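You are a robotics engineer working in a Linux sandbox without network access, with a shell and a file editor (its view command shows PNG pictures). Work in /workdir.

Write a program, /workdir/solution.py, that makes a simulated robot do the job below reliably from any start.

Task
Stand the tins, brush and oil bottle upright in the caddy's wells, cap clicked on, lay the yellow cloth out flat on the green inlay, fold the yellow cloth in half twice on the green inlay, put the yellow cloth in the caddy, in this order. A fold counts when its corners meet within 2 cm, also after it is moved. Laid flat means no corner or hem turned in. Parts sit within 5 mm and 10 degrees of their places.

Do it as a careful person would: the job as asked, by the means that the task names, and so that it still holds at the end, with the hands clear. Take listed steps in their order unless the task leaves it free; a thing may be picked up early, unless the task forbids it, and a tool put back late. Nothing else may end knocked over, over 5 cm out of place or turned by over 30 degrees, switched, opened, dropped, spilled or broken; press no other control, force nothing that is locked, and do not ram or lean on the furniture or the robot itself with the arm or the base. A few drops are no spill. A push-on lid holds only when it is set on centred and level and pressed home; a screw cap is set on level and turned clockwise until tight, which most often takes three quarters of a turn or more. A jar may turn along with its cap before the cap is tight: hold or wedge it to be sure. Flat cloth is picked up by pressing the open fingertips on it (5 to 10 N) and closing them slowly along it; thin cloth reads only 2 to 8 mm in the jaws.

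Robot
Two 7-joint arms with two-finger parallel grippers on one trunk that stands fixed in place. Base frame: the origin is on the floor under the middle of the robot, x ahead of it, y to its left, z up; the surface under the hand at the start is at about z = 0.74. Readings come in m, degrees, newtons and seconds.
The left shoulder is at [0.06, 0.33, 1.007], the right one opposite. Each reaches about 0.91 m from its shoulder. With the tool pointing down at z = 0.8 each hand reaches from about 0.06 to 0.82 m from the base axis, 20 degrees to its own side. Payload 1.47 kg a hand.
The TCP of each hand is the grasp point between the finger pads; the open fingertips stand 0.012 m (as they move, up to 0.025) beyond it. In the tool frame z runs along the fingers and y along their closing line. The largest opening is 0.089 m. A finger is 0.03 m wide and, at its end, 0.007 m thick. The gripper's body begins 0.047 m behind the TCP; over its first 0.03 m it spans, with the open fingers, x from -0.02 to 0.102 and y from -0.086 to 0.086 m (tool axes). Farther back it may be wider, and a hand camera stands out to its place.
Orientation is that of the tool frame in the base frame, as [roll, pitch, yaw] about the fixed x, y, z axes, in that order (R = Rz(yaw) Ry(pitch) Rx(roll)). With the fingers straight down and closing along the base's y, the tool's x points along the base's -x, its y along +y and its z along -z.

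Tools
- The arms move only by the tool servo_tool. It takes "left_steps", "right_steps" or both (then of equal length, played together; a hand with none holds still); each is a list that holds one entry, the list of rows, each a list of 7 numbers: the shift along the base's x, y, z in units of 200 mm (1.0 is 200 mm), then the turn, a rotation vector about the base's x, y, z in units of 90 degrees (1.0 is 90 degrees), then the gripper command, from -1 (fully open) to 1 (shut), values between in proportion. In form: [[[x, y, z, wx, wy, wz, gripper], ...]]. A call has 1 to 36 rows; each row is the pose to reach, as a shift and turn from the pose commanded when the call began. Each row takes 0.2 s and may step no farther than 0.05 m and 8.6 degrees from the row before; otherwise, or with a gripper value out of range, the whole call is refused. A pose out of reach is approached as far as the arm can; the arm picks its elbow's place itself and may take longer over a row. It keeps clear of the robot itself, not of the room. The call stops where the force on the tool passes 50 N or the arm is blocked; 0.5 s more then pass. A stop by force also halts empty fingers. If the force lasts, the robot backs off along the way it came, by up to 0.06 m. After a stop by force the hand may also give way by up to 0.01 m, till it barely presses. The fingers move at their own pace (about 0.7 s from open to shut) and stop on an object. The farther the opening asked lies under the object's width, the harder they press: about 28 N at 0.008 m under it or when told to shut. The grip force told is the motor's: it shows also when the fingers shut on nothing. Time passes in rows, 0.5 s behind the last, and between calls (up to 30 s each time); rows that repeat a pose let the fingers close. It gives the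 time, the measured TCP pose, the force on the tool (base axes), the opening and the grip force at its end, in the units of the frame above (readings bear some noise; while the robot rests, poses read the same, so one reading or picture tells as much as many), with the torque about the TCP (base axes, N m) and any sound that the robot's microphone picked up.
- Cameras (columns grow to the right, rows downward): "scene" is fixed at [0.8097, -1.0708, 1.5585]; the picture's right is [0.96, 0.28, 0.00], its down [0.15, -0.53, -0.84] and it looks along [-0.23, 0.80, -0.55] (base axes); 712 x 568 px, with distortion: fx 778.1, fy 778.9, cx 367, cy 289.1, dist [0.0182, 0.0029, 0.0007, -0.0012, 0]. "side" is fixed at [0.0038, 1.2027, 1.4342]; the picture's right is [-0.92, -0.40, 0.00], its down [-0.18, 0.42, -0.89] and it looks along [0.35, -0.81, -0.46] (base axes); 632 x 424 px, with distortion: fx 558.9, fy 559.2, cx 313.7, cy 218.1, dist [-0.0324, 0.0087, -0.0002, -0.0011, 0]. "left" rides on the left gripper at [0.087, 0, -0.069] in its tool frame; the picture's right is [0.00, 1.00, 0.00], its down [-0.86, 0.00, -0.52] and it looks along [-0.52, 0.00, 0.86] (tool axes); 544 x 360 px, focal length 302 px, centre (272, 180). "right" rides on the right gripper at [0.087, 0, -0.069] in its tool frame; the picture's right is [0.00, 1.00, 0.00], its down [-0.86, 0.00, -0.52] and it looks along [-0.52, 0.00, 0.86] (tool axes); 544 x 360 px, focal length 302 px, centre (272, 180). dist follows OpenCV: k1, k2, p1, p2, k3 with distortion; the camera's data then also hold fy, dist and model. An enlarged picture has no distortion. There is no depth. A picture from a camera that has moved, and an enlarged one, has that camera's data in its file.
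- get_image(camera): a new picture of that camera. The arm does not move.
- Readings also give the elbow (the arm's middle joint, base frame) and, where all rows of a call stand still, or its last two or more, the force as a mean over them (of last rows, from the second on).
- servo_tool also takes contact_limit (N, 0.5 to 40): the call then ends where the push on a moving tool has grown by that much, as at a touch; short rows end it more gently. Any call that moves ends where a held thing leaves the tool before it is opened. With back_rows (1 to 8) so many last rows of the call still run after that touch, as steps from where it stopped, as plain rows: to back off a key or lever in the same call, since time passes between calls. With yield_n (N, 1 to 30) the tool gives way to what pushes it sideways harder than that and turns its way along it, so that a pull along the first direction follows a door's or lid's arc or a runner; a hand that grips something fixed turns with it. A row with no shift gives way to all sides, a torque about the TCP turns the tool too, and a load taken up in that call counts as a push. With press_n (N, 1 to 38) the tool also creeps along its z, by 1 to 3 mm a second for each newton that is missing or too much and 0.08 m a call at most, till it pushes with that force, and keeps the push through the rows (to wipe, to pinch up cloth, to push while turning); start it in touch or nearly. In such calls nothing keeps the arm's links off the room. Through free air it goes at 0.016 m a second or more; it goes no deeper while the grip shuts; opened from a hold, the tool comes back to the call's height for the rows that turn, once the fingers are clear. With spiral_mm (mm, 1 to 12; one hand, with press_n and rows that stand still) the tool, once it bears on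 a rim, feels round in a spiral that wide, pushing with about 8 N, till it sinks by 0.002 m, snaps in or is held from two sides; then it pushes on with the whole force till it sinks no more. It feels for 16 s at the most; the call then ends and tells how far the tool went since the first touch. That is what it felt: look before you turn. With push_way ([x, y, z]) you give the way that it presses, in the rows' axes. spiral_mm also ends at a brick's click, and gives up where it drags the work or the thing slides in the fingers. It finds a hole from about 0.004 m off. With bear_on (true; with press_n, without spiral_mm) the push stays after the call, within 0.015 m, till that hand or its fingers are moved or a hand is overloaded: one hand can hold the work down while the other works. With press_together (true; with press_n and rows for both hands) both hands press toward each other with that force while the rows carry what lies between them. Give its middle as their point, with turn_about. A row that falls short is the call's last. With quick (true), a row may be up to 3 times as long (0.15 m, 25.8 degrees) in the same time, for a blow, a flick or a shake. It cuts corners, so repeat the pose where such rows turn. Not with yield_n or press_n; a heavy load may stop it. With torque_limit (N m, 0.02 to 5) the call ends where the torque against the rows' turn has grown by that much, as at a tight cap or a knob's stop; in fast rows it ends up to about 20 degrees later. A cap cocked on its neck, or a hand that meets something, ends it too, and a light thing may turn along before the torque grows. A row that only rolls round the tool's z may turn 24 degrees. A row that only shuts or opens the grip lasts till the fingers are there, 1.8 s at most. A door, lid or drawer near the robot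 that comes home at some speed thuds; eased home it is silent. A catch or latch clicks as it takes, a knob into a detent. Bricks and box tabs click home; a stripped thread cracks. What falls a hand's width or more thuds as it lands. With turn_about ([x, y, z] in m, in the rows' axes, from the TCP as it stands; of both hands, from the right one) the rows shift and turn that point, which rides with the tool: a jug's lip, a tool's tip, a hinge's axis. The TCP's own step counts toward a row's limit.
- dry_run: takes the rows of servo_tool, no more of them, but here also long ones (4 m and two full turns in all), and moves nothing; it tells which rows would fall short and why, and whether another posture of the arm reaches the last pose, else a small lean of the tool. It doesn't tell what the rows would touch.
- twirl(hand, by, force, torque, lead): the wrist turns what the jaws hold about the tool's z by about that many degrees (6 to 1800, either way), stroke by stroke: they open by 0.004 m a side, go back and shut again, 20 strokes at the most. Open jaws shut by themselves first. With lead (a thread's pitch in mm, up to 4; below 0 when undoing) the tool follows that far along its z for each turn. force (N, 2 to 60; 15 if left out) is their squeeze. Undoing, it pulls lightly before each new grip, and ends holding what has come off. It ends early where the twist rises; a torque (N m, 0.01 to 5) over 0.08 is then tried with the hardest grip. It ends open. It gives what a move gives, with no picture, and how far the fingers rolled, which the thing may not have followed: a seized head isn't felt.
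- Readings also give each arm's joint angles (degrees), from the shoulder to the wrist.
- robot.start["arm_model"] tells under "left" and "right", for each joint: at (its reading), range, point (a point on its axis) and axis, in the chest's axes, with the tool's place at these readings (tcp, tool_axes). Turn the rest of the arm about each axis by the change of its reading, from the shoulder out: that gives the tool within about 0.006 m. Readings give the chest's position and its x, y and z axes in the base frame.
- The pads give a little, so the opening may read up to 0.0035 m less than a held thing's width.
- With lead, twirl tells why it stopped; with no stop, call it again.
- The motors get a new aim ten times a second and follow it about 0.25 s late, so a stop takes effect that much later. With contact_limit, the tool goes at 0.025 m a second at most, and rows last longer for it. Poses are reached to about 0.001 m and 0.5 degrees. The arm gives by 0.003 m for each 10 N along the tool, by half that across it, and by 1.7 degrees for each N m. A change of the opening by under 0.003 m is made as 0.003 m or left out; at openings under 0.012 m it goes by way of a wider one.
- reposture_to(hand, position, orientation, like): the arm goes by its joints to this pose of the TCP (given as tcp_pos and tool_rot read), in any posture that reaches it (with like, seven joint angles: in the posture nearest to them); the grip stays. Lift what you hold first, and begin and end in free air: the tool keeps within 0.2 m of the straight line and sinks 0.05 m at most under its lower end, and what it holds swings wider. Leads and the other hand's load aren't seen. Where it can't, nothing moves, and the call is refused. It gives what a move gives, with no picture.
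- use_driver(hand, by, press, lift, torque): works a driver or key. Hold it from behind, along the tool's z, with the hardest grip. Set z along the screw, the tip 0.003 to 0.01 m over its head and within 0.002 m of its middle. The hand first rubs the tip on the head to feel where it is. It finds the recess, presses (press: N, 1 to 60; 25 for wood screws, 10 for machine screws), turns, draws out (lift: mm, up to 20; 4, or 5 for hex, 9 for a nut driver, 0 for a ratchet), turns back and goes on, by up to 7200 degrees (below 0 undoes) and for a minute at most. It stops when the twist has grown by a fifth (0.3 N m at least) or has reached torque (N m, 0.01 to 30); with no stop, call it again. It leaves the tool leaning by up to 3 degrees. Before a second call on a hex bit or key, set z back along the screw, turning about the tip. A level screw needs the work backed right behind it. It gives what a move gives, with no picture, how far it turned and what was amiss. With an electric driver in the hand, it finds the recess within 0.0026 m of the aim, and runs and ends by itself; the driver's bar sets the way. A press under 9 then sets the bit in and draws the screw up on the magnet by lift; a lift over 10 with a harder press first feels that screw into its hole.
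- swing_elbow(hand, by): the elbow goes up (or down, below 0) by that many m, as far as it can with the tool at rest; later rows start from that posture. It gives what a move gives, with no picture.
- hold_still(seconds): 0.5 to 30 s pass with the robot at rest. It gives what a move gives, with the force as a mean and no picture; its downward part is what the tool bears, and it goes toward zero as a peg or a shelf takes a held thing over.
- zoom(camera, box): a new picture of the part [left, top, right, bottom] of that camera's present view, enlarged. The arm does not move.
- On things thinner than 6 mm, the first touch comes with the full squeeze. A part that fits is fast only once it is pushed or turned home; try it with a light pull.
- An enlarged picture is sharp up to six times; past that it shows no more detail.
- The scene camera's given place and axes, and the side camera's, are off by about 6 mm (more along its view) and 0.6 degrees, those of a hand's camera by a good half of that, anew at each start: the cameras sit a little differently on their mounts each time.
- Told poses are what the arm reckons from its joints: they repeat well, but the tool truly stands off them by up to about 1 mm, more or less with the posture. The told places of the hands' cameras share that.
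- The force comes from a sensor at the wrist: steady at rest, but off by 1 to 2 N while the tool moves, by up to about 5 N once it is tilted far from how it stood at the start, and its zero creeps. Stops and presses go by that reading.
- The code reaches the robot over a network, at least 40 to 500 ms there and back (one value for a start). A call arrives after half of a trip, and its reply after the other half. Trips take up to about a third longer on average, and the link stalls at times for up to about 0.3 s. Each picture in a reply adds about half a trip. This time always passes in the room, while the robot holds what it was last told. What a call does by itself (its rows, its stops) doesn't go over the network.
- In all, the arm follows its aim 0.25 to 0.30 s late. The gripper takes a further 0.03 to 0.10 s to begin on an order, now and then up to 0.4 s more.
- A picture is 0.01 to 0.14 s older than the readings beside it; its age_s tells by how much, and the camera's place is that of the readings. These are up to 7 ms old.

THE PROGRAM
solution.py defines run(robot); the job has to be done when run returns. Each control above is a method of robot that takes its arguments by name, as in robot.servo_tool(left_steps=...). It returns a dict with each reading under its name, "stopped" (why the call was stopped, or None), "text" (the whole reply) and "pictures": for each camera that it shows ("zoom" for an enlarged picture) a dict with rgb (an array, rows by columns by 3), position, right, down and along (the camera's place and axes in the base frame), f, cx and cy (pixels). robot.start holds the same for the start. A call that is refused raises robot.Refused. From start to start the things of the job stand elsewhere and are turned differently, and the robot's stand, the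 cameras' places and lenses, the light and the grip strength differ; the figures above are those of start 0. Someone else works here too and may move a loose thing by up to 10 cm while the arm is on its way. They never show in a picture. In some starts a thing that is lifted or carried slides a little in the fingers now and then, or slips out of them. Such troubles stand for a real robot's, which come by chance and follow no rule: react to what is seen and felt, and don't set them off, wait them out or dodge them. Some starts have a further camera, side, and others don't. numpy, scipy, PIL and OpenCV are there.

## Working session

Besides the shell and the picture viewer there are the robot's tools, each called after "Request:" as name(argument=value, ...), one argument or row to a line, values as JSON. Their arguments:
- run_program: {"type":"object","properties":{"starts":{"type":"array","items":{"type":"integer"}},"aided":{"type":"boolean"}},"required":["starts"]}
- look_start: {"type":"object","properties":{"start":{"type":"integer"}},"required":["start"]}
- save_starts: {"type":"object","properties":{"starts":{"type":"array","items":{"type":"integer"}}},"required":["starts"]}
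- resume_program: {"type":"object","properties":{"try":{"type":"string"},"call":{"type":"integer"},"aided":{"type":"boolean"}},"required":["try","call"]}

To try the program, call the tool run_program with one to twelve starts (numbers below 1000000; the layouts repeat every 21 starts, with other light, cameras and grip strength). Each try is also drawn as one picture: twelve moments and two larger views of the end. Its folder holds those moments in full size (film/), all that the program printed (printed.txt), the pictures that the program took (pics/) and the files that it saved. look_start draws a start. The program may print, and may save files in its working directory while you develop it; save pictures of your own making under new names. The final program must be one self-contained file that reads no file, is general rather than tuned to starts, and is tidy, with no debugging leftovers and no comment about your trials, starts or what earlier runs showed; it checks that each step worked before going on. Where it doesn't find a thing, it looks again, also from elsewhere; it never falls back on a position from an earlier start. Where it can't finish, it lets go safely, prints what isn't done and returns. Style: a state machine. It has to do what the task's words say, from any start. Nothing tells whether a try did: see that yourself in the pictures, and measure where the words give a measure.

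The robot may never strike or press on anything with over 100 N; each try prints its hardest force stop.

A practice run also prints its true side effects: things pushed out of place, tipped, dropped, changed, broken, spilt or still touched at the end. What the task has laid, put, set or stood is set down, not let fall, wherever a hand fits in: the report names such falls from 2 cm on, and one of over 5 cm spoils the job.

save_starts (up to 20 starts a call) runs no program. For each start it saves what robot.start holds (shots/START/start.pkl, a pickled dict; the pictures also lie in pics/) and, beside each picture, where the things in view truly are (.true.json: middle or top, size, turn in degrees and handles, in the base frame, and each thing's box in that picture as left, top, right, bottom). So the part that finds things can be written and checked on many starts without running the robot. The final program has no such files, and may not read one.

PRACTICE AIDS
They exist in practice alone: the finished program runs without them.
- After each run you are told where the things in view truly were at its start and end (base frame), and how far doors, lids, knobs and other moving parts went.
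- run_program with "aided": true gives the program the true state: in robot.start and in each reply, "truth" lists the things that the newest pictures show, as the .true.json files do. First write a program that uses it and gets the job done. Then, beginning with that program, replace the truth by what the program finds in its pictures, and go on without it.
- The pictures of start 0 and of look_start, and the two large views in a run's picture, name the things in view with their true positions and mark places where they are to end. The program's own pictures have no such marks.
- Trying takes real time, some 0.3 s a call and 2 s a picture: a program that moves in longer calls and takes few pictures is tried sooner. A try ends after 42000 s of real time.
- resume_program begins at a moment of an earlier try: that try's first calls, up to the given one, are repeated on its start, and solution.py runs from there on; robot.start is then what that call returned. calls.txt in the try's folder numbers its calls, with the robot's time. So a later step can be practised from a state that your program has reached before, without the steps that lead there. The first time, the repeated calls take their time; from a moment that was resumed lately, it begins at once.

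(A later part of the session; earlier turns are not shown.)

```bash
cd /workdir && dev/final.sh && cat src/70_cloth.py src/80_folder.py
```

```text
# ----------------------------------------------------------------------------
# Seeing the inlay and the cloth
# ----------------------------------------------------------------------------

LONG, SHORT = 0.412, 0.297
FARTHEST = 0.858
Corner = collections.namedtuple("Corner", "tip sides sharp")


def cloth_coloured(rgb):
    r, g, b, _ = shares(rgb)
    return (r - b > 0.22) & (r > g) & (r - g < 0.25)


class Inlay:
    """The green inlay: its corner nearest to the robot's right, and the lane on it that is free of other things."""

    def __init__(self, near, right, left, others):
        self.near, self.right, self.left, self.others = near, right, left, others

    @classmethod
    def find(cls, view, table):
        plan = Plan((0.15, -0.5), (1.1, 0.7), 0.002)
        points = plan.points(table)
        seen = view.sees(points)
        green, yellow = (view.sample(view.colours[name], points) > 0.5 for name in ("green", "yellow"))
        found = pieces(opened(closed(green, 3), 4), 15000)
        if not found:
            return None
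        edges = []
        for mask, valid in ((found[0], seen & ~yellow), (found[0].T, (seen & ~yellow).T)):
            first, lines = mask.argmax(0), np.arange(mask.shape[1])
            bordered = (first > 5) & valid[first - 5, lines]
            if bordered.sum() < 40:
                return None
            edges.append(np.percentile(first[bordered], 15) - 1.5)
        near, right = plan.place(edges)
        ahead, aside = points[..., 0] - near, points[..., 1] - right
        lane = (ahead > 0.01) & (ahead < 0.5) & (aside > SHORT) & (aside < 0.6)
        others = opened(lane & seen & ~found[0] & ~closed(yellow, 3), 6)
        return cls(near, right, points[others][:, 1].min(initial=right + 0.6), points[::6, ::6][others[::6, ::6]] + 0.012 * UP)

    def middle(self, span):
        """The y along which a cloth of this width is laid: well onto the inlay, as far as the right arm reaches."""
        handy = np.sqrt((FARTHEST - 0.015) ** 2 - (self.near + LONG - SHOULDER["right"][0]) ** 2) + SHOULDER["right"][1]
        return min(np.clip(handy, self.right + 0.02, self.right + 0.05) + span / 2, (self.right + self.left) / 2)

    def overhang(self, points):
        """How far points lie beyond the lane's near, right and left border."""
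        return np.array([self.near - points[:, 0].min(), self.right - points[:, 1].min(), points[:, 1].max() - self.left])

    def clearance(self, centres, radii):
        return gap_between((centres, radii), (self.others, np.full(len(self.others), 0.026))) if len(self.others) else 1.0


class Sheet:
    """The cloth as it is seen from above: its outline on the table, and the corners of that outline."""

    def __init__(self, plan, mask, whole):
        self.plan, self.mask, self.whole = plan, mask, whole
        self.area = mask.sum() * plan.cell ** 2
        self.middle = plan.place(np.argwhere(mask).mean(0))
        border = ndimage.gaussian_filter1d(plan.place(outline(mask)), 1.5, axis=0, mode="wrap")
        run = np.concatenate([[0], np.cumsum(np.linalg.norm(np.roll(border, -1, 0) - border, axis=1))])
        marks = np.arange(0, run[-1], 0.001)
        self.border = np.stack([np.interp(marks, run[:-1], c, period=run[-1]) for c in border.T], 1)

    @classmethod
    def find(cls, views, plan, level):
        """The largest yellow patch; each picture fills in what those before it do not show."""
        picture, seen = np.zeros((*plan.shape, 3), np.uint8), np.zeros(plan.shape, bool)
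        for view in views:
            laid, valid = plan.lay(view, level)
            picture[valid & ~seen] = np.clip(laid * (view.grey.mean() / view.grey), 0, 255)[valid & ~seen]
            seen |= valid
        found = pieces(opened(cloth_coloured(picture) & seen, 1), 0.006 / plan.cell ** 2)
        if not found:
            return None
        mask = ndimage.binary_fill_holes(found[0])
        return cls(plan, mask, not (mask & ~ndimage.binary_erosion(seen, iterations=5)).any())

    def corners(self):
        """The outline's outward bends; `sharp` (0 to 1) tells how much each is like one of the cloth's own."""
        border, found = self.border, []
        back, on = np.roll(border, 18, 0) - border, np.roll(border, -18, 0) - border
        cosine = (back * on).sum(1) / np.linalg.norm(back, axis=1) / np.linalg.norm(on, axis=1)
        outer = self.plan.value(self.mask, border + (back + on) / 3) > 0.5
        peaks = (cosine == ndimage.maximum_filter1d(cosine, 25, mode="wrap")) & (cosine > -0.88) & outer
        for k in np.flatnonzero(peaks):
            runs = [border[(k + s * np.arange(5, 27)) % len(border)] for s in (-1, 1)]
            sides = np.array([unit(run[11:].mean(0) - run[:11].mean(0)) for run in runs])
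            normals = np.array([across(side) for side in sides])
            feet = np.array([run.mean(0) for run in runs])
            tip = np.linalg.lstsq(normals, (normals * feet).sum(1), rcond=None)[0]
            angle = np.degrees(np.arccos(np.clip(sides[0] @ sides[1], -1, 1)))
            blunt = np.linalg.norm(border - tip, axis=1).min()
            sharp = ramp(angle, 120, 100) * ramp(angle, 20, 70) * ramp(blunt, 0.009, 0.004)
            found.append(self.squared(Corner(tip if blunt < 0.004 else border[k], sides, float(sharp))))
        return found

    def squared(self, corner):
        """A corner of the nearly open cloth that is only rounded off, taken as if it were whole."""
        k = np.argmin(np.linalg.norm(self.quad - corner.tip, axis=1))
        if corner.sharp < 0.8 and self.nearly_open and norm(self.quad[k] - corner.tip) < 0.019:
            return Corner(self.quad[k], np.array([unit(self.quad[(k + s) % 4] - self.quad[k]) for s in (-1, 1)]), 0.8)
        return corner

    def box(self):
        """The corners of the smallest rectangle round the outline: near right, near left, far left, far right."""
        points = cv2.boxPoints(cv2.minAreaRect((1000 * self.border).astype(np.float32))) / 1000
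        return np.array(sorted(points, key=lambda p: (225 + 45 - azimuth(p - points.mean(0))) % 360), float)

    def quad(self):
        """Like the box, but with each side laid along the outline."""
        sides = []
        for a, b in zip(self.box, np.roll(self.box, -1, 0)):
            share = (self.border - a) @ (b - a) / norm(b - a) ** 2
            depth = np.abs((self.border - a) @ across(unit(b - a)))
            points = self.border[(np.abs(share - 0.5) < 0.43) & (depth < 0.045)]
            if len(points) < 500 * norm(b - a):
                return self.box
            fit = cv2.fitLine((1000 * points).astype(np.float32), cv2.DIST_HUBER, 1.5, 0.01, 0.001).ravel()
            sides.append((*across(fit[:2]), across(fit[:2]) @ fit[2:] / 1000))
        return np.array([np.linalg.solve(pair[:, :2], pair[:, 2]) for pair in np.stack([np.roll(sides, 1, 0), sides], 1)])

    def point(self, ahead, aside):
        """A point by its shares of the way from the near side to the far one, and from the right to the left."""
        return np.array([(1 - ahead) * (1 - aside), (1 - ahead) * aside, ahead * aside, ahead * (1 - aside)]) @ self.quad

    def length(self, aside=0.5):
        return norm(self.point(1, aside) - self.point(0, aside))

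    def width(self, ahead=0.5):
        return norm(self.point(ahead, 1) - self.point(ahead, 0))

    def off_outline(self, xy):
        return float(np.linalg.norm(self.border - xy, axis=1).min())

    @property
    def nearly_open(self):
        return self.area > max(0.76 * LONG * SHORT, 0.93 * self.length() * self.width())

    def shortfalls(self):
        """How much is missing of the whole cloth's length and width, and at its corners beyond a mere curl."""
        return ([LONG - self.length(aside) for aside in (0.2, 0.8)] + [SHORT - self.width(ahead) for ahead in (0.3, 0.7)]
                + [self.off_outline(corner) - 0.005 for corner in self.quad])

    @property
    def flat(self):
        return self.area > 0.97 * LONG * SHORT and max(self.shortfalls()) < 0.0105

    @property
    def foldable(self):
        """Whether it is flat but for far corners that stand up, which the first fold draws out again."""
        shortfalls = self.shortfalls()
        return self.area > 0.97 * LONG * SHORT and max(shortfalls[:6]) < 0.0105 and max(shortfalls[6:]) < 0.02

    @property
    def hemmed(self):
        """Whether it lies open but for a narrow hem that is turned in along a long side."""
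        return self.area > 0.9 * LONG * SHORT and min(self.shortfalls()[2:4]) > 0.008

    @property
    def skew(self):
        """How far the far side stands to the left of the near one."""
        return (self.point(1, 0.5) - self.point(0, 0.5)) @ unit(self.point(0.5, 1) - self.point(0.5, 0))

    @property
    def doubled(self):
        """Whether it lies folded in even layers, which a pinch at its border would take together."""
        size = sorted((self.length(), self.width()))
        halves = np.array([(LONG / 2, SHORT), (SHORT / 2, LONG), (SHORT / 2, LONG / 2)])
        return self.area > 0.88 * np.prod(size) and np.abs(halves - size).max(1).min() < 0.025

    @property
    def spine(self):
        """The middle of the twice folded cloth's long side that lies ahead or to the right, and the way from it inward."""
        ends = [(0.5, 0), (0.5, 1)] if self.length() > self.width() else [(1, 0.5), (0, 0.5)]
        return self.point(*ends[0]), unit(self.point(*ends[1]) - self.point(*ends[0]))

    def misfit(self, folds, hidden=0.0):
        """How far apart the corners are after one or two folds, by how much the cloth's size is off what is due.
        So much of its length and width may be hidden."""
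        lengths, widths = ([side(share) for share in (0.1, 0.9)] for side in (self.length, self.width))
        if folds == 2 and lengths < widths:
            lengths, widths = widths, lengths
        length, width = LONG / 2 + 0.003, SHORT if folds == 1 else SHORT / 2 + 0.003
        along, aside = (max(0, max(sizes) - due, due - hidden - min(sizes)) for sizes, due in ((lengths, length), (widths, width)))
        return np.hypot(2 * along, folds * aside) + (self.area < 0.93 * (length - hidden) * (width - hidden))

    def left_corner(self, far):
        """The near or far left corner, with the ways from it along the left side and inward."""
        corner = self.point(far, 1)
        return corner, unit(self.point(1 - far, 1) - corner), unit(self.point(far, 0) - corner)

    def ledge(self, view, level, far):
        """How far the top layer stands back from the left side at a corner; its edge shows as a step in brightness."""
        corner, along, inward = self.left_corner(far)
        light = np.log(view.rgb[..., :2].astype(np.float32).sum(-1) + 1)
        runs, depths, steps = np.arange(0.012, 0.075, 0.001)[:, None], np.arange(0, 0.042, 0.0005), []
        for slope in np.arange(-0.16, 0.09, 0.02):
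            points = corner + runs[..., None] * along + (depths + slope * runs)[..., None] * inward
            rise = ndimage.gaussian_filter1d(view.sample(light, np.insert(points, 2, level, axis=-1)), 1.6, axis=1, order=1)
            rise -= ndimage.gaussian_filter1d(np.clip(rise, -0.01, 0.01), 8, axis=1)
            rise = np.percentile(rise, 35, axis=0) * (np.minimum(depths - 0.001, depths + slope * runs.max()) > 0.004)
            steps.append((rise.max(), depths[rise.argmax()]))
        step, depth = max(steps)
        log('   LEDGE', round(200 * step, 2), round(1000 * depth, 1))  #DBG
        return depth if step > 0.006 else 0.0


# ----------------------------------------------------------------------------
# Spreading, squaring and folding the cloth, and putting it away
# ----------------------------------------------------------------------------

class Folder(Pincher):
    OFFS = (0, 15, -15, 30, -30, 45, -45, 60, -60, 75, -75)
    HIGH = 0.44
    STRIP = 0.007
    RETAKES = ((-0.003, 0.0, 0.044, 0), (0.003, 0.006, 0.044, 0), (0.0, -0.002, 0.048, 2), (0.0, 0.006, 0.038, 3.5))
    ASLANT = ((0.09, -0.09, 0.47), (0.07, -0.1, 0.4), (0.17, -0.02, 0.19), (0.28, 0.07, 0.05), (0.32, 0.1, 0.02))

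    def __init__(self, scout):
        super().__init__(scout)
        self.missed = []
        self.crosswise = False
        self.creased = {"near": False, "far": False}
        self.curls = {1: 0.0, -1: 0.0}
        self.top = 1

    # Spreading

    @staticmethod
    def corner_pinch(corner, toward):
        """A pinch in a corner that closes square to its side that leads toward another corner."""
        inward = unit(corner.sides.sum(0))
        along, other = sorted(corner.sides, key=lambda side: -side @ unit(toward - corner.tip))
        if corner.sharp > 0.4 and abs(along @ other) < 0.35:
            return Pinch(corner.tip + 0.016 * along + 0.0105 * other, azimuth(across(along)), 0.043)
        return Pinch(corner.tip + 0.022 * inward, azimuth(inward), 0.046)

    def corner_pairs(self, sheet, wanted):
        """Corners for the left and the right hand, best those near the wanted points,
        else the cloth's own that end a whole short side: [(score, a, b)]."""
        options = []
        corners = [c for c in sheet.corners if c.tip[0] > self.inlay.near - 0.02]
        for a, b in itertools.permutations(corners, 2):
            span, line = norm(a.tip - b.tip), unit(a.tip - b.tip)
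            if span > 0.12 and abs(wrap(90 - azimuth(line))) < 115:
                between = b.tip + np.linspace(0.15, 0.85, 8)[:, None] * span * line
                edge = ramp(np.mean([sheet.off_outline(p) for p in between]), 0.018, 0.008) * max(a.sharp, b.sharp)
                ahead = ramp(-(sheet.middle - a.tip) @ across(line), 0.0, 0.05) * ramp(line[1], 0.3, 0.8)
                whole = max(4 * ramp(abs(span - SHORT + 0.002), 0.02, 0.01), 2.5 * ramp(abs(span - LONG), 0.02, 0.01),
                            1.5 * ramp(abs(span - 0.285), 0.07, 0.035))
                score = (1.5 * (a.sharp + b.sharp) + 5 * min(span, 0.3) + edge * (1.5 + 1.2 * ahead + whole)
                         - 2 * (span > LONG + 0.025) - 4 * (self.crosswise and span > 0.35)
                         - sum(0.8 for p in self.missed for c in (a, b) if norm(p - c.tip) < 0.04)
                         + sum(6 for p in wanted for c in (a, b) if norm(p - c.tip) < 0.04))
                options.append((score, a, b))
        return sorted(options, key=lambda o: -o[0])

    def take_corners(self, sheet, xy, wanted):
        """Pinches the cloth at the best two corners that can be reached and lifted; None if it isn't held."""
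        pairs, options = self.corner_pairs(sheet, wanted), []
        for score, a, b in pairs[:30]:
            if len(options) < 8:
                pinches = {"left": self.corner_pinch(a, b.tip), "right": self.corner_pinch(b, a.tip)}
                options += [(score - 0.4 * cost, hold, a, b) for cost, hold in self.holds_for(pinches, xy, self.HIGH, self.OFFS)]
< truncated lines 274-357 >
...7, 4, 0.003), (0.034, 3, 0.003), (0.04, 7, 0.02)):
            if self.pinch({hand: moved(q, opening=opening)}, force, lift=0.012) and self.arms.width(hand) < thickest:
                return True
            self.arms.shift(hand, opening=0.03)
        return False

    def shake_out(self, sheet):
        """Lifts the cloth by the top layer at one corner, so that its folds fall open, and lays it out aslant.
        As only one hand has it, it stays over the table."""
        inlay, table = self.inlay, self.room.table
        y = inlay.middle(SHORT)
        self.scout.park(*HANDS)
        self.crosswise = False
        self.creased = dict.fromkeys(self.creased, False)
        for corner in sorted(sheet.corners, key=lambda c: norm(c.tip - (inlay.near, inlay.right))
                             + sum(norm(p - c.tip) < 0.04 for p in self.missed)):
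            inward = unit(corner.sides.sum(0))
            pinch = Pinch(corner.tip + 0.038 * inward, azimuth(inward), 0.04)
            for hand in sorted(HANDS, key=lambda h: -SIDE[h] * y) * int(pinch.point[0] > inlay.near):
                tips = [at(pinch.point, table + 0.2)] + [(inlay.near + ahead, y + SIDE[hand] * aside, table + height)
                                                        for ahead, aside, height in self.ASLANT]
                for _, q in self.stances(hand, pinch, 0, self.OFFS)[:2]:
                    way = [{hand: by_tip(hand, np.array(tip), q[3])} for tip in tips]
                    if self.approach({hand: q}, way):
                        self.missed.append(corner.tip)
                        if self.peel(hand, q):
                            self.carry(way[:2])
                            self.carry(way[2:] + [self.lowered(way[-1], 0.004)], step=0.03)
                            self.let_go([hand], table + 0.003, 0.025 * unit((1, SIDE[hand])))
                            self.missed = []
                        return
        self.fetch(sheet)

    # Shifting it with the fingertips

    def touch(self, spots, ways, force):
        """Presses the shut fingertips on the cloth at spots from which they can slide on by ways, both given by hand.
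        Returns the reading that stands for the force, or None if they cannot get there."""
        ends = {}
        for h, spot in spots.items():
            out, level = outward(h, spot), self.floor(spot)
            ends[h] = resting(h, by_tip(h, at(spot + ways[h], level), out + wrap(azimuth(ways[h]) - out, 180)), level)
        poses = {h: moved(q, at(-ways[h], 0)) for h, q in ends.items()}
        return self.press(poses, force) if self.wrists_clear(ends) and self.approach(poses, [ends]) else None

    def slide(self, ways, reading):
        """Slides the pressing fingertips by ways and lifts them."""
        arms = self.arms
        arms.move({h: [moved(arms.pose(h), at(way, 0))] * 3 for h, way in ways.items()},
                  step=max(0.002, *(norm(way) / 10 for way in ways.values())), press_n=reading, push_way=DOWN)
        arms.move({h: [moved(arms.pose(h), 0.04 * UP)] for h in ways})

    def draw(self, choices, ways, force):
        """Draws the cloth by ways with the fingertips, at the first choice of spots that they can get to."""
        for spots in choices:
            reading = self.touch(spots, ways, force)
            if reading:
                return self.slide(ways, reading)

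    def settle(self, sheet):
        """Draws the cloth by its far end till all of it is on the inlay."""
        near, right, left = self.inlay.overhang(sheet.border)
        ends = {h: sheet.border[np.argmax(sheet.border @ (1, SIDE[h]))] for h in HANDS}
        by = np.array([0.07 if near > 0.018 else max(near + 0.008, 0.004), max(right + 0.006, 0) - max(left + 0.006, 0)])
        log('   SETTLE', by.round(4))  #DBG
        self.draw([{h: end + inset * unit(sheet.middle - end) for h, end in ends.items()} for inset in np.arange(0.035, 0.13, 0.015)],
                  {h: by for h in HANDS}, 6)

    def square(self, sheet):
        """Pulls the shorter diagonal of the flat cloth out, so that its corners stand square."""
        choices = [{h: sheet.point(far if SIDE[h] * sheet.skew < 0 else 0.08, 0.5 + 0.42 * SIDE[h]) for h in HANDS}
                   for far in (0.92, 0.88, 0.84)]
        pull = unit(choices[0]["left"] - choices[0]["right"]) * (0.0055 + abs(sheet.skew) / 1.1)
        log('   SQUARE', round(sheet.skew * 1000, 1))  #DBG
        self.draw(choices, {h: SIDE[h] * pull / 2 for h in HANDS}, 7)

    # Folding

    @staticmethod
    def line_pinches(left, right, open_end=None):
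        return {h: Pinch(point, azimuth(across(left - right)), 0.044, SIDE[h] * unit(right - left) if h == open_end else None)
                for h, point in zip(HANDS, (left, right))}

    def crease(self, sheet):
        """Creases the near half of the flat cloth along its middle, and draws it flat again. Once the cloth is
        turned over and folded, this half lies under the other, out of the fingers' reach, and bends where it was creased."""
        near_end, middle = sheet.point(0, 0.5), sheet.point(0.5, 0.5)
        line = unit(middle - near_end)
        points = (near_end + 0.018 * line, middle - 0.04 * line)
        options = [option for order in (1, -1) for option in self.holds_for(self.line_pinches(*points[::order]), np.mean(points, 0), 0.02)]
        for _, hold in sorted(options, key=lambda o: o[0]):
            if self.approach(hold.poses):
                reading = self.nip(hold.poses, 5.5)
                self.creased["near"] = all(map(self.holds, HANDS))
                logcloth2(self, 'creased')  #DBG
                return self.unpinch(hold.poses, reading)
        raise Trouble("the line to be creased cannot be reached")

    def take_line(self, left, right, force, xy, height, open_end=None):
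        """Pinches up the cloth at two points and lifts it to over xy, so that it hangs in halves from the line
        through them; None if it isn't held. Where it lies doubled, with an open end at one hand, both layers have
        to be squeezed: the pinch is made anew while the jaws have one alone, or a pleat props them apart."""
        aside, pinches = unit(across(left - right)), self.line_pinches(left, right, open_end)

        def single():
            return open_end and self.arms.width(open_end) < 0.00305

        for _, hold in self.holds_for(pinches, xy, height) + self.holds_for(self.line_pinches(left, right), xy, height):
            if self.approach(hold.poses, hold.lifting(xy, height)):
                log('   FOLD line', round(hold.line, 1), hold.middle.round(4), round(hold.span, 4))  #DBG
                poses, reading = hold.poses, self.nip(hold.poses, force)
                for shift, deeper, opening, more in self.RETAKES:
                    if single() or open_end and self.arms.width(open_end) > 0.0075:
                        self.unpinch(poses, reading)
                        logcloth2(self, 'unpinched')  #DBG
                        poses = {h: moved(q, at(shift * aside + deeper * pinches[open_end].inward, 0), opening=opening)
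                                 for h, q in hold.poses.items()}
                        reading = self.nip(poses, force + more)
                if single():
                    return self.unpinch(poses, reading)
                if not self.lift(HANDS, 0.015):
                    return self.set_down()
                logcloth2(self, 'pinched')  #DBG
                self.carry([hold.at(hold.middle, height, hold.line)] + hold.lifting(xy, height)[1:], step=0.025)
                return hold
        raise Trouble("the line to be folded along cannot be reached")

    def fold_first(self, sheet, force):
        """Folds the cloth across its length and draws it over the table's edge onto the inlay, the fold ahead.
        The lower half is left a trifle longer, so that a pinch at the open end takes both layers."""
        near, y = self.inlay.near, self.inlay.middle(SHORT)
        left, right = (sheet.point(0, aside) + unit(sheet.point(1, aside) - sheet.point(0, aside))
                       * ((LONG + sheet.length(aside)) / 4 + 0.001 - self.STRIP / 2) for aside in (1, 0))
        inset = 0.018 * unit(left - right)
        self.curls = {-1: sheet.off_outline(sheet.quad[0]), 1: sheet.off_outline(sheet.quad[1])}
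        hold = self.take_line(left - inset, right + inset, force, np.array([near - 0.06, y]), 0.214)
        if hold:
            self.carry([hold.at((near - 0.06, y), 0.124)] * 3, step=0.025)
            way = [hold.at((near + x, y), height) for x, height in ((0.037, 0.074), (0.164, 0.025), (0.214, 0.015))]
            self.carry(way + [self.lowered(way[-1], 0.008)], step=0.02)
            self.let_go(HANDS, self.room.table + 0.012, (0.02, 0))

    def flatter_side(self, sheet, ahead, curls):
        """The side (1 left, -1 right) where the cloth's border stands up less, at a share of the way ahead.
        Seen from over the other side, it seems to lie the farther out, the higher it stands.
        Corners that were seen to be curled count against their side."""
        level, aside, widths = self.room.table + 0.002, unit(sheet.point(ahead, 1) - sheet.point(ahead, 0)), {}
        self.scout.park("right")
        for side in (1, -1):
            view = self.scout.view_of("left", at(sheet.point(ahead, 0.5 - 0.45 * side), level), 0.37, (0, -8, 12), (0,))
            seen = view and Sheet.find([view], sheet.plan, level)
            keep('side', [bare(view)] if view else [], (self.inlay.near, self.inlay.right))  #DBG
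            if seen:
                abreast = np.abs((seen.border - sheet.point(ahead, 0.5)) @ across(aside)) < 0.03
                widths[side] = np.ptp(seen.border[abreast] @ aside)
        log('   SIDES', {side: round(1000 * w, 1) for side, w in widths.items()})  #DBG
        return min(curls, key=lambda side: 1.2 * curls[side] + (widths[side] if len(widths) == 2 else 0))

    def fold_second(self, sheet, force):
        """Folds the cloth across its width in the same way, with the flatter corners on top.
        The fold is left round, to be taken by later."""
        near, y = self.inlay.near, self.inlay.right + 0.23
        self.top = self.flatter_side(sheet, 0, self.curls)
        far_end, near_end = sheet.point(1, 0.5), sheet.point(0, 0.5)
        line = unit(far_end - near_end)
        points = (far_end - 0.04 * line, near_end + 0.0115 * line)[::self.top]
        hold = self.take_line(*points, force, np.array([near - 0.01, y]), 0.16, HANDS[self.top > 0])
        if hold:
            for height in (0.16, 0.05):
                self.carry([hold.at((near - 0.09, y), height, back=15)] * 2, step=0.025)
            way = [hold.at((near + x, y), height, back=15) for x, height in ((0.01, 0.036), (0.094, 0.025), (0.145, 0.02))]
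            self.carry(way + [self.lowered(way[-1], 0.008)], step=0.02)
            logcloth2(self, 'laid')  #DBG
            self.let_go(HANDS, self.room.table + 0.01)

    def press_corners(self, sheet):
        """Presses down the four corners of the twice folded cloth."""
        hand = "right" if self.top > 0 else "left"
        corner = sheet.point(0, (1 + SIDE[hand]) / 2)
        inward = unit(unit(sheet.point(1, (1 + SIDE[hand]) / 2) - corner) + unit(sheet.point(0, 0.5) - corner))
        self.scout.park(*(h for h in HANDS if h != hand))
        self.draw([{hand: corner + 0.02 * inward}], {hand: -1e-4 * inward}, 6)

    # Putting it away

    def view_tray(self):
        view = self.scout.view_of("right", self.room.caddy.tray(), 0.36)
        if view is None:
            raise Trouble("the right hand cannot look into the tray")
        return view

    def towing(self, start, way):
        """The way from a point into the tray for a cloth that trails toward `way`: [(tip, turn of the cloth)]."""
        caddy = self.room.caddy
        gate, end, inward = caddy.point(0, 0.15)[:2], caddy.point(0, -0.03)[:2], heading(caddy.yaw - 90)
        a, b, c, d = start, start - 0.07 * way, gate - 0.65 * norm(gate - start) * inward, gate
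        t = np.linspace(0, 1, 21)[1:, None]
        path = np.vstack([(1 - t) ** 3 * a + 3 * t * (1 - t) ** 2 * b + 3 * t ** 2 * (1 - t) * c + t ** 3 * d,
                          np.linspace(gate, end, 13)[1:]])
        found, trail = [], way
        for last, point in zip([start, *path], path):
            trail = unit(last + 0.07 * trail - point)
            height = np.interp((end - point) @ inward, (0, 0.004, 0.028, 0.09, 0.18, 0.25), (0.016, 0.025, 0.06, 0.07, 0.06, 0.025))
            found.append((at(point, self.room.table + height), wrap(azimuth(trail) - azimuth(way))))
        return found

    def stow(self, sheet, bite, force, choosy):
        """Takes the folded cloth by the middle of its last fold and tows it over the caddy's side into the tray.
        Tells whether it was taken; if choosy, only with all layers and no pleat between the jaws."""
        spine, way = sheet.spine
        pinch = Pinch(spine + (bite - 0.01) / 2 * way, azimuth(way), bite + 0.01)
        path = self.towing(spine + bite * way, way)
        for _, q in self.stances("right", pinch, path[-1][1])[:6]:
            stations = [{"right": by_tip("right", tip, q[3] + turn, (1 - k / len(path)) * q[4:6])} for k, (tip, turn) in enumerate(path)]
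            if self.approach({"right": q}, stations[2::3] + stations[-1:]):
                self.scoop("right", q, way, force)
                if not self.holds("right") or choosy and not 0.0033 < self.arms.width("right") < 0.007:
                    self.set_down(["right"])
                    return False
                logcloth2(self, 'laid')  #DBG
                self.carry(stations, step=0.02)
                logcloth2(self, 'laid')  #DBG
                self.let_go(["right"], self.room.caddy.tray()[2] + 0.01)
                return True
        raise Trouble("the folded cloth cannot be reached")

    def in_tray(self):
        """The cloth as it is seen in the caddy, if all of it lies in the tray, and how far its top layer stands back."""
        caddy, view = self.room.caddy, self.view_tray()
        level = caddy.tray()[2] + 0.004
        sheet = Sheet.find([view], Plan(caddy.top[:2] - 0.25, caddy.top[:2] + 0.3, 0.001), level)
        logsheet(self, sheet, [view], 'tray')  #DBG
        if sheet and sheet.whole and all(caddy.over_tray(at(p + 0.05 * (sheet.middle - p), 0)) for p in sheet.border[::10]):
            return sheet, sheet.ledge(view, level, self.top < 0)
        return None, 0.0

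    def smooth(self, sheet, ledge, force):
        """Strokes the top layer of the cloth in the tray out toward the open side, where its corner stands back."""
        corner, along, inward = sheet.left_corner(self.top < 0)
        log('   SMOOTH', round(ledge * 1000, 1), force)  #DBG
        self.draw([{"right": corner + run * along + (ledge + 0.025) * inward} for run in (0.028, 0.045, 0.07)],
                  {"right": (0.002 - ledge) * inward}, force)
```

```bash
cd /workdir && cat src/75_pincher.py; cat dev/lab18.py; cat dev/flow.py; python3 dev/flow.py '120_*'
```

```text
# ----------------------------------------------------------------------------
# Looking at the cloth, pinching it and letting it go
# ----------------------------------------------------------------------------

# Where the cloth is pinched, the azimuth along which the jaws had best close, and from how wide.
# With `inward` the fingers have to lean that way, so that they bear on the cloth's very edge.
Pinch = collections.namedtuple("Pinch", "point way opening inward", defaults=[None])
DOWN = [0, 0, -1]


def pinching(pinch, level, face, lean):
    """The pose whose fingertips rest on both sides of the pinch's point."""
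    q = pose((0, 0, 0), face, lean, pinch.opening)
    heel = -PAD * np.clip(lean / 8, -1, 1)
    q[:3] = at(pinch.point, level) - axes(q) @ [heel, 0, tip_length(pinch.opening)]
    q[:2] -= 0.008 * np.clip(lean / 15, -1, 1) * heading(face)
    return q


def swept_spheres(q):
    """The hand, with the points that its fingertips pass as they shut."""
    centres, radii = hand_spheres(q)
    swept = tip_of(q) + np.array(list(itertools.product((-PAD, PAD), np.linspace(-q[6] / 2, q[6] / 2, 9), [0]))) @ axes(q).T
    return np.vstack([centres, swept]), np.pad(radii, (0, len(swept)))


def resting(hand, q, level, by=(0.0, 0.0), opening=0.0):
    """The pose with its tips shifted, and its lowest point at a level."""
    q = moved(by_tip(hand, at(tip_of(q)[:2] + by, level + 0.003), q[3], q[4:6]), opening=opening)
    return moved(q, UP * (level - lowest(q)))


class Hold:
    """The poses in which both hands have the cloth, to be carried about as one."""

    def __init__(self, poses, table):
        self.poses, self.table = poses, table
        left, right = (tip_of(poses[h])[:2] for h in HANDS)
        self.middle, self.span, self.line = (left + right) / 2, norm(left - right), 90 + wrap(azimuth(left - right) - 90)

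    def at(self, xy, height, line=90.0, back=0.0):
        """The poses with their middle over xy, the left hand at the azimuth `line` from the right one,
        and the fingers leaned back toward the cloth that they draw."""
        turn = line - self.line
        spin, half = turning(np.radians(turn) * UP)[:2, :2], heading(line) * self.span / 2
        return {h: by_tip(h, at(xy + SIDE[h] * half, self.table + height), q[3] + turn, spin @ q[4:6] + back * heading(line + 90))
                for h, q in self.poses.items()}

    def straighten(self, xy, height):
        """Takes as much lean out of the hands as they can do without, side by side over xy."""
        leaning = self.poses
        for share in np.linspace(0, 1, 5):
            self.poses = {h: pose(q, q[3], share * q[4:6], q[6]) for h, q in leaning.items()}
            if arms_gap(*self.at(xy, height).values()) > 0.03:
                break

    def lifting(self, xy, height):
        """The stations that lift the cloth and turn it on the way to xy, till the hands stand abreast."""
        first = min(height, 0.15)
        return [self.at(self.middle + share * (xy - self.middle), first + share * (height - first),
                        self.line + share * (90 - self.line)) for share in np.linspace(0, 1, 6)]


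class Pincher:
    def __init__(self, scout):
        self.scout, self.arms, self.eyes, self.room = scout, scout.arms, scout.eyes, scout.room
        self.inlay = None

    def overview(self, xy):
        view = self.scout.view_of("left", at(xy, self.room.table), 0.48, (0, -8, -16, -24), (0,))
        if view is None:
            raise Trouble("the left hand cannot look at the inlay")
        return view

    def find_inlay(self):
        for x, y in ((-0.09, 0.3), (-0.15, 0.2), (0.0, 0.35)):
            self.inlay = Inlay.find(self.overview(self.room.caddy.top[:2] + (x, y)), self.room.table)
            if self.inlay:
                caddy = self.room.caddy
                self.inlay.right = max(self.inlay.right, *(caddy.point(*caddy.HALF * (s, 1))[1] + 0.005 for s in (-1, 1)))
                log('   inlay', self.inlay.near, self.inlay.right, self.inlay.left, len(self.inlay.others), self.room.caddy.top, self.room.caddy.yaw, self.eyes.correction['left'].tolist())  #DBG
                return
        raise Trouble("the inlay was not found")

    def look(self):
        """The cloth as it lies now, from as many places as it takes to see all of it."""
        inlay, level = self.inlay, self.room.table + 0.002
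        plan = Plan((inlay.near - 0.1, inlay.right - 0.3), (inlay.near + 0.62, inlay.right + 0.6), 0.001)
        spots = np.array([(0.17, 0.18), (0.05, 0.18), (0.3, 0.18), (0.2, -0.02), (0.2, 0.38)]) + (inlay.near, inlay.right)
        self.scout.travel({"left": viewing(at(spots[0], level), 0.48), "right": Scout.PARKED["right"]})
        views = []
        for spot in spots:
            views.append(self.overview(spot))
            sheet = Sheet.find(views, plan, level)
            if sheet and sheet.whole:
                break
        if sheet is None:
            raise Trouble("the cloth was not found")
        if len(views) == 1:
            low, high = sheet.border.min(0) - 0.015, sheet.border.max(0) + 0.015
            views.insert(0, self.eyes.zoom("left", views[0], np.array([at(low, level), at(high, level)])))
            sheet = Sheet.find(views, plan, level) or sheet
        logsheet(self, sheet, views)  #DBG
        return sheet

    def trails(self):
        """Whether the scene camera shows cloth at the table's edge."""
        inlay, view = self.inlay, self.eyes.look("scene")
        strip = Plan((inlay.near - 0.05, inlay.right - 0.02), (inlay.near + 0.005, inlay.left + 0.02), 0.004)
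        return cloth_coloured(strip.lay(view, self.room.table)[0] * (view.grey.mean() / view.grey)).sum() > 12

    def floor(self, xy):
        """The height of what the cloth lies on."""
        return self.room.caddy.tray()[2] if self.room.caddy.over_tray(at(xy, 0)) else self.room.table

    def wrists_clear(self, poses):
        return all(norm(q[4:6]) < 50 and self.room.clearance(*wrist_spheres(h, q)) > 0.01 for h, q in poses.items())

    def stances(self, hand, pinch, turn=0.0, offs=(0,)):
        """Poses for a pinch with their costs, cheapest first; the hand has to be free to turn on by `turn`."""
        found, out, level = [], outward(hand, pinch.point), self.floor(pinch.point)
        for off, side in itertools.product(offs, (90, -90)):
            face = out + wrap(pinch.way + off + side - out)
            for lean in range(-24, 49, 6):
                q = pinching(pinch, level, face, lean)
                if pinch.inward is not None and q[4:6] @ pinch.inward < 11:
                    continue
                if abs(face - out) < 160 and abs(face + turn - out) < 155 and in_reach(hand, q) and self.wrists_clear({hand: q}):
                    centres, radii = swept_spheres(moved(q, 0.004 * UP))
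                    if min(self.room.clearance(centres, radii), self.inlay.clearance(centres, radii)) > 0.0035:
                        found.append((abs(off) / 25 + abs(lean) / 30 + (lean / 40) ** 2 + abs(face + turn / 2 - out) / 300, q))
        return sorted(found, key=lambda f: f[0])[:30]

    def holds_for(self, pinches, xy, height, offs=(0,)):
        """The handiest holds at two pinches, {hand: pinch}, that can be lifted to over xy: [(cost, hold)]."""
        turn = wrap(90 - azimuth(pinches["left"].point - pinches["right"].point))
        options = [[(cost, q, arm_spheres(h, q)) for cost, q in self.stances(h, pinches[h], turn, offs)] for h in HANDS]
        found = []
        for (a, left, first), (b, right, second) in sorted(itertools.product(*options), key=lambda o: o[0][0] + o[1][0])[:150]:
            hold = Hold({"left": left, "right": right}, self.room.table)
            gap = gap_between(first, second)
            if gap > 0.015 and all(abs(left[3] - h.poses["left"][3]) + abs(right[3] - h.poses["right"][3]) > 40 for _, h in found):
                gap = min([gap] + [arms_gap(*poses.values()) for poses in hold.lifting(xy, height)])
                found += [(a + b + 20 * max(0, 0.04 - gap), hold)] * (gap > 0.01)
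            if len(found) == 3:
                break
        return found

    def least_gap(self, way):
        rows = self.arms.rows(by_hand(way), 0.025, 12)
        return min(map(arms_gap, rows["left"], rows["right"])) if len(rows) == 2 else 1.0

    def approach(self, poses, onward=()):
        """Brings the hands to just over poses, each from its own side, if the arms can go there and onward."""
        over = {h: moved(q, 0.03 * UP) for h, q in poses.items()}
        aside = {h: drawn_in(h, moved(q, (-0.04, 0.1 * SIDE[h], 0.1))) for h, q in over.items()}
        ways = [self.scout.way_to(over, via=via) for via in (None, aside)]
        for gap, way in sorted(((self.least_gap(way), way) for way in ways), key=lambda w: -min(round(w[0], 2), 0.04)):
            log('   way gap', round(gap, 3), len(way))  #DBG
            if gap > 0.01 and self.arms.can_follow(by_hand(way + [poses, *onward])):
                self.arms.go(by_hand(way))
                return True
        return False

    def load(self, hand):
        """The force on a hand, and the torque about its fingertips."""
        q, force = self.arms.pose(hand), self.arms.force(hand)
        return np.array([force, self.arms.read(hand, "ft_torque") - np.cross(tip_of(q) - q[:3], force)])

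    def press(self, poses, force):
        """Comes down from just over poses and presses on the cloth, rocking each hand until both of its
        fingertips bear alike. Returns the reading that stands for the force."""
        arms = self.arms
        arms.go({h: [moved(q, 0.013 * UP)] for h, q in poses.items()}, step=0.012)
        idle = {h: self.load(h) for h in poses}
        reading = float(np.clip(force + np.mean([load[0, 2] for load in idle.values()]), 2, 30))
        rock = {h: np.zeros(7) for h in poses}
        arms.move({h: [moved(q, 0.005 * UP)] for h, q in poses.items()})
        for _ in range(7):
            arms.move({h: [arms.pose(h) + rock[h]] * 4 for h in poses}, press_n=reading, push_way=DOWN)
            even = True
            for h, q in poses.items():
                push, torque = self.load(h) - idle[h]
                line, lever = unit(axes(q)[:2, 1]), q[6] / 2 + 0.0035
                uneven = across(torque) @ line / (force * lever)
                rock[h][4:6] = line * np.clip(uneven, -1, 1) * 0.9
                even &= push[2] > 0.6 * force and (abs(uneven) < 0.15 or q[6] == 0)
                log('   press', h, round(push[2], 1), round(uneven, 2), arms.pose(h)[4:6].round(2))  #DBG
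            if even:
                break
        return reading

    def holds(self, hand):
        return 0.0007 < self.arms.width(hand) < 0.02 and self.arms.opening[hand] < 0.001

    def tighten(self, hands):
        """Shuts the jaws once more where the cloth has given way and left them slack."""
        arms = self.arms
        for _ in range(3):
            slack = [h for h in hands if arms.read(h, "finger_force") < 16]
            if slack:
                log('   SLACK', [(arms.width(h), float(arms.read(h, "finger_force"))) for h in slack])  #DBG
                arms.move({h: [moved(arms.pose(h), opening=opening) for opening in (0.007, 0.0, 0.0)] for h in slack})

    def nip(self, poses, force):
        """Presses the open fingertips on the cloth and shuts them slowly. Returns the reading that stands for the force."""
        arms = self.arms
        reading = self.press(poses, force)
        arms.move({h: [moved(arms.pose(h), opening=share * q[6]) for share in (*np.linspace(1, 0, 9), 0, 0)]
                   for h, q in poses.items()}, press_n=reading, push_way=DOWN)
        self.tighten(poses)
        log('   NIP', force, [arms.width(h) for h in poses])  #DBG
        return reading

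    def scoop(self, hand, q, inward, force):
        """Sweeps the cloth's edge toward the inner finger, which stays still, and squeezes it only once the
        fingertips are off the table, so that the layers do not slide on each other."""
        arms = self.arms
        reading = self.press({hand: q}, force)
        arms.move({hand: [moved(arms.pose(hand), at(inward, 0) * (q[6] - opening) / 2, opening=opening)
                          for opening in (*np.linspace(q[6], 0.014, 7), 0.014, 0.014)]}, press_n=reading, push_way=DOWN)
        raised = moved(arms.pose(hand), 0.008 * UP)
        arms.move({hand: [raised] + [moved(raised, opening=0.0)] * 2})
        self.tighten([hand])
        log('   SCOOP', arms.width(hand))  #DBG

    def unpinch(self, poses, reading):
        """Opens the pressing fingertips again, which draws the cloth out flat, and lifts them off it."""
        arms = self.arms
        arms.move({h: [moved(arms.pose(h), opening=share * q[6]) for share in (0.25, 0.5, 0.75, 1, 1, 1)]
                   for h, q in poses.items()}, press_n=reading, push_way=DOWN)
        arms.move({h: [moved(arms.pose(h), 0.008 * UP)] for h in poses})

    def lift(self, hands, height):
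        """Lifts the pinched cloth a little and tells whether all hands hold it."""
        arms = self.arms
        arms.move({h: [arms.pose(h)] * 3 for h in hands}, press_n=3, push_way=DOWN)
        arms.go({h: [moved(arms.pose(h), share * height * UP) for share in (0.4, 1)] for h in hands})
        log('   PINCH', 0.0, [arms.width(h) for h in hands], [arms.pose(h)[3:].round(3).tolist() for h in hands])  #DBG
        return all(self.holds(h) for h in hands)

    def pinch(self, poses, force, lift=0.025):
        self.nip(poses, force)
        return self.lift(poses, lift)

    def carry(self, stations, **options):
        self.arms.go(by_hand(stations), **options)
        if not all(self.holds(h) for h in stations[0]):
            raise Trouble("the cloth has slipped out")

    def lowered(self, poses, height):
        return {h: resting(h, q, self.room.table + height) for h, q in poses.items()}

    def let_go(self, hands, level, stroke=(0.0, 0.0)):
        """Opens the jaws, strokes the pinched bit down with their tips at a level, and lifts them."""
        arms, ways = self.arms, {}
        for h in hands:
            q = arms.pose(h)
            height = max(level, lowest(q)) if arms.force(h)[2] > 8 else level
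            way = [resting(h, q, height, share * np.array(stroke), 0.02) for share in (0.33, 0.67, 1)]
            ways[h] = way + [moved(way[-1], 0.05 * UP)]
        arms.move({h: [moved(arms.pose(h), opening=0.014)] for h in hands})
        arms.move(ways)

    def set_down(self, hands=HANDS):
        """Lowers what the hands hold onto the inlay, where they are, and lets go."""
        self.arms.move(by_hand([self.lowered({h: self.arms.pose(h) for h in hands}, 0.012)]), step=0.02, contact_limit=8)
        self.let_go(hands, min(lowest(self.arms.pose(h)) for h in hands))

    def bring_back(self):
        """Draws cloth that one hand or both still hold over the inlay and sets it down there."""
        arms, inlay = self.arms, self.inlay
        hands = [h for h in HANDS if self.holds(h)]
        if hands:
            if len(hands) == 1:
                self.scout.park(*(h for h in HANDS if h not in hands))
            middle = np.mean([tip_of(arms.pose(h)) for h in hands], axis=0)
            spot = np.array([inlay.near + 0.28, inlay.middle(SHORT), self.room.table + 0.09])
            lift = UP * max(0, spot[2] - middle[2])
            arms.move({h: [by_tip(h, tip_of(arms.pose(h)) + by, arms.pose(h)[3], arms.pose(h)[4:6]) for by in (lift, spot - middle)]
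                       for h in hands}, step=0.03)
            self.set_down(hands)
Job.PATIENCE=2500
Job.MISFIT={1:0.02,2:0.045}
def _chk(self):
    self.sheet,self.ledge=self.folder.in_tray()
    n=self.tries[self.smooth_cloth]
    if self.sheet is not None: log('   TRAYFIT',round(1000*self.sheet.misfit(2,0.01),1))
    if self.sheet is not None and self.ledge>0.009 and n<3: return self.smooth_cloth
    self.done=True
    return self.finish
Job.check_cloth=_chk
def run(robot):
    truth0(robot); J=Job(robot); J.run(); print('rounds',J.rounds,int(time.monotonic()-J.began))
import sys,re,glob,numpy as np
for d in sorted(glob.glob('/workdir/runs/'+sys.argv[1]),key=lambda d:int(d.split('start')[-1])):
    out=[];state=''
    for l in open(d+'/log.txt'):
        t=l.split()
        if not t: continue
        if t[0]=='=====':
            state=t[1]
            m={'settle_cloth':'s','crease_cloth':'K','smooth_cloth':'m','fold_cloth_again':'G','press_cloth':'i','square_cloth':'q','fold_cloth':'F','stow_cloth':'STOW'}.get(state)
            if m: out.append(m)
        if t[0]=='choose': out.append('c')
        if t[0]=='PINCH' and state=='spread_cloth' and t[1] in('3','4','8','9'): out.append('p' if t[1] in '34' else 'f')
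        if t[0]=='TAUT': out.append(f'({float(t[1])*100:.0f})')
        if t[0]=='TROUBLE': out.append('!')
        if t[0]=='UNWIND': out.append('U')
        if t[0]=='SHEET':
            s=f' {t[1][1:]}:{float(t[3])*100:.0f}'
            m=re.search(r'pairs (.*)',l)
            if m:
                p=eval(m.group(1))
                if max(p)<120: s+=f'<<{max(p)}>>'
                elif max(p[:2])<60: s+=f'<{p[0]},{p[1]}>'
            out.append(s)
    print(d.split('start')[-1],''.join(out)[:900])
81 UU 0:23c(31) 1:88c(39) 2:93c(27) 3:99K 4:98c(27)U 5:99q 6:99F 7:53<26,36>G 10:28<<40>> 11:33c(32) 12:77c(26)U 13:97
82 UU!!!!!!U!!!U!!!!!!
83 U!U!U!UUUU 0:24 1:45c(38)U 2:56c(21)U 3:59c(28)U 4:74c(28)U 5:73c(26)U 6:96K 7:93c(26) 8:98q 9:98F 10:50<20,15>G 13:26<<30>>i 14:26<<28>>STOW 15:26<<28>>
84 U!U 0:18c(48) 1:45c(25)U 2:57c(39) 3:87c(27) 4:98K 5:96c(27)U 6:98F 7:50<22,4>GU 10:26<<28>>i 11:26<<27>>STOW 12:26<<28>>
85 UUU 0:23c(20) 1:34c(46) 2:56c(26) 3:92c(26) 4:100K 5:95c(27) 6:99q 7:98F 8:51<2,7>GU 11:28<<28>>i 12:28<<29>>STOW 13:28<<30>>STOWU 14:28<<30>>U 15:29c(32)U 16:75c(38) 17:86
86 UU!UU 0:20c 1:23 2:31c(37)U 3:40c(33) 4:56c(22) 5:75c(20) 6:83c(22)U 7:78c(21)U 8:84c(22) 9:84c(22) 10:85 11:28c(43)U 12:50c(22) 13:92
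87 U!U!U!U!!UUUU 0:20c(9) 1:74c(22) 2:90c(27) 3:100KU 4:99c(27) 5:102F 6:52<6,6>G 9:25<<9>>i 10:25<<7>>STOW 11:26<<8>>
88 UUU!U!U!U!!U!!!U!!!!!U!!!!U!!
89 UUUU 0:22 1:30c(34) 2:39c(45) 3:47c(23) 4:94c(27) 5:98K 6:96c(27)U 7:97q 8:98F 9:50<14,9>GU 12:25<<16>>i 13:25<<17>>STOW 14:25<<17>>STOW 15:25<<17>>STOW 16:25<<22>>m 17:26<<22>>m 18:26<<18>>
90 UUU 0:19c(32)U 1:69c(38) 2:75c(26) 3:85c(39)U 4:77c(25) 5:100K 6:99c(27)U 7:101q 8:100q 9:100F 10:51<5,5>G 13:26<<12>>i 14:26<<12>>STOW 15:26<<11>>
91 U 0:26 1:32c(39) 2:72c 3:75c(25) 4:92c(27) 5:99K 6:91c(25) 7:99q 8:100F 9:51<5,3>G 12:26<<10>>i 13:26<<10>>STOW 14:26<<12>>
92 U 0:23 1:25c(41) 2:55c(27) 3:99K 4:95c(25) 5:100s 6:100c(27) 7:100q 8:101q 9:101F 10:52<2,4>G 13:26<<13>>i 14:26<<13>>STOW 15:26<<12>>
```

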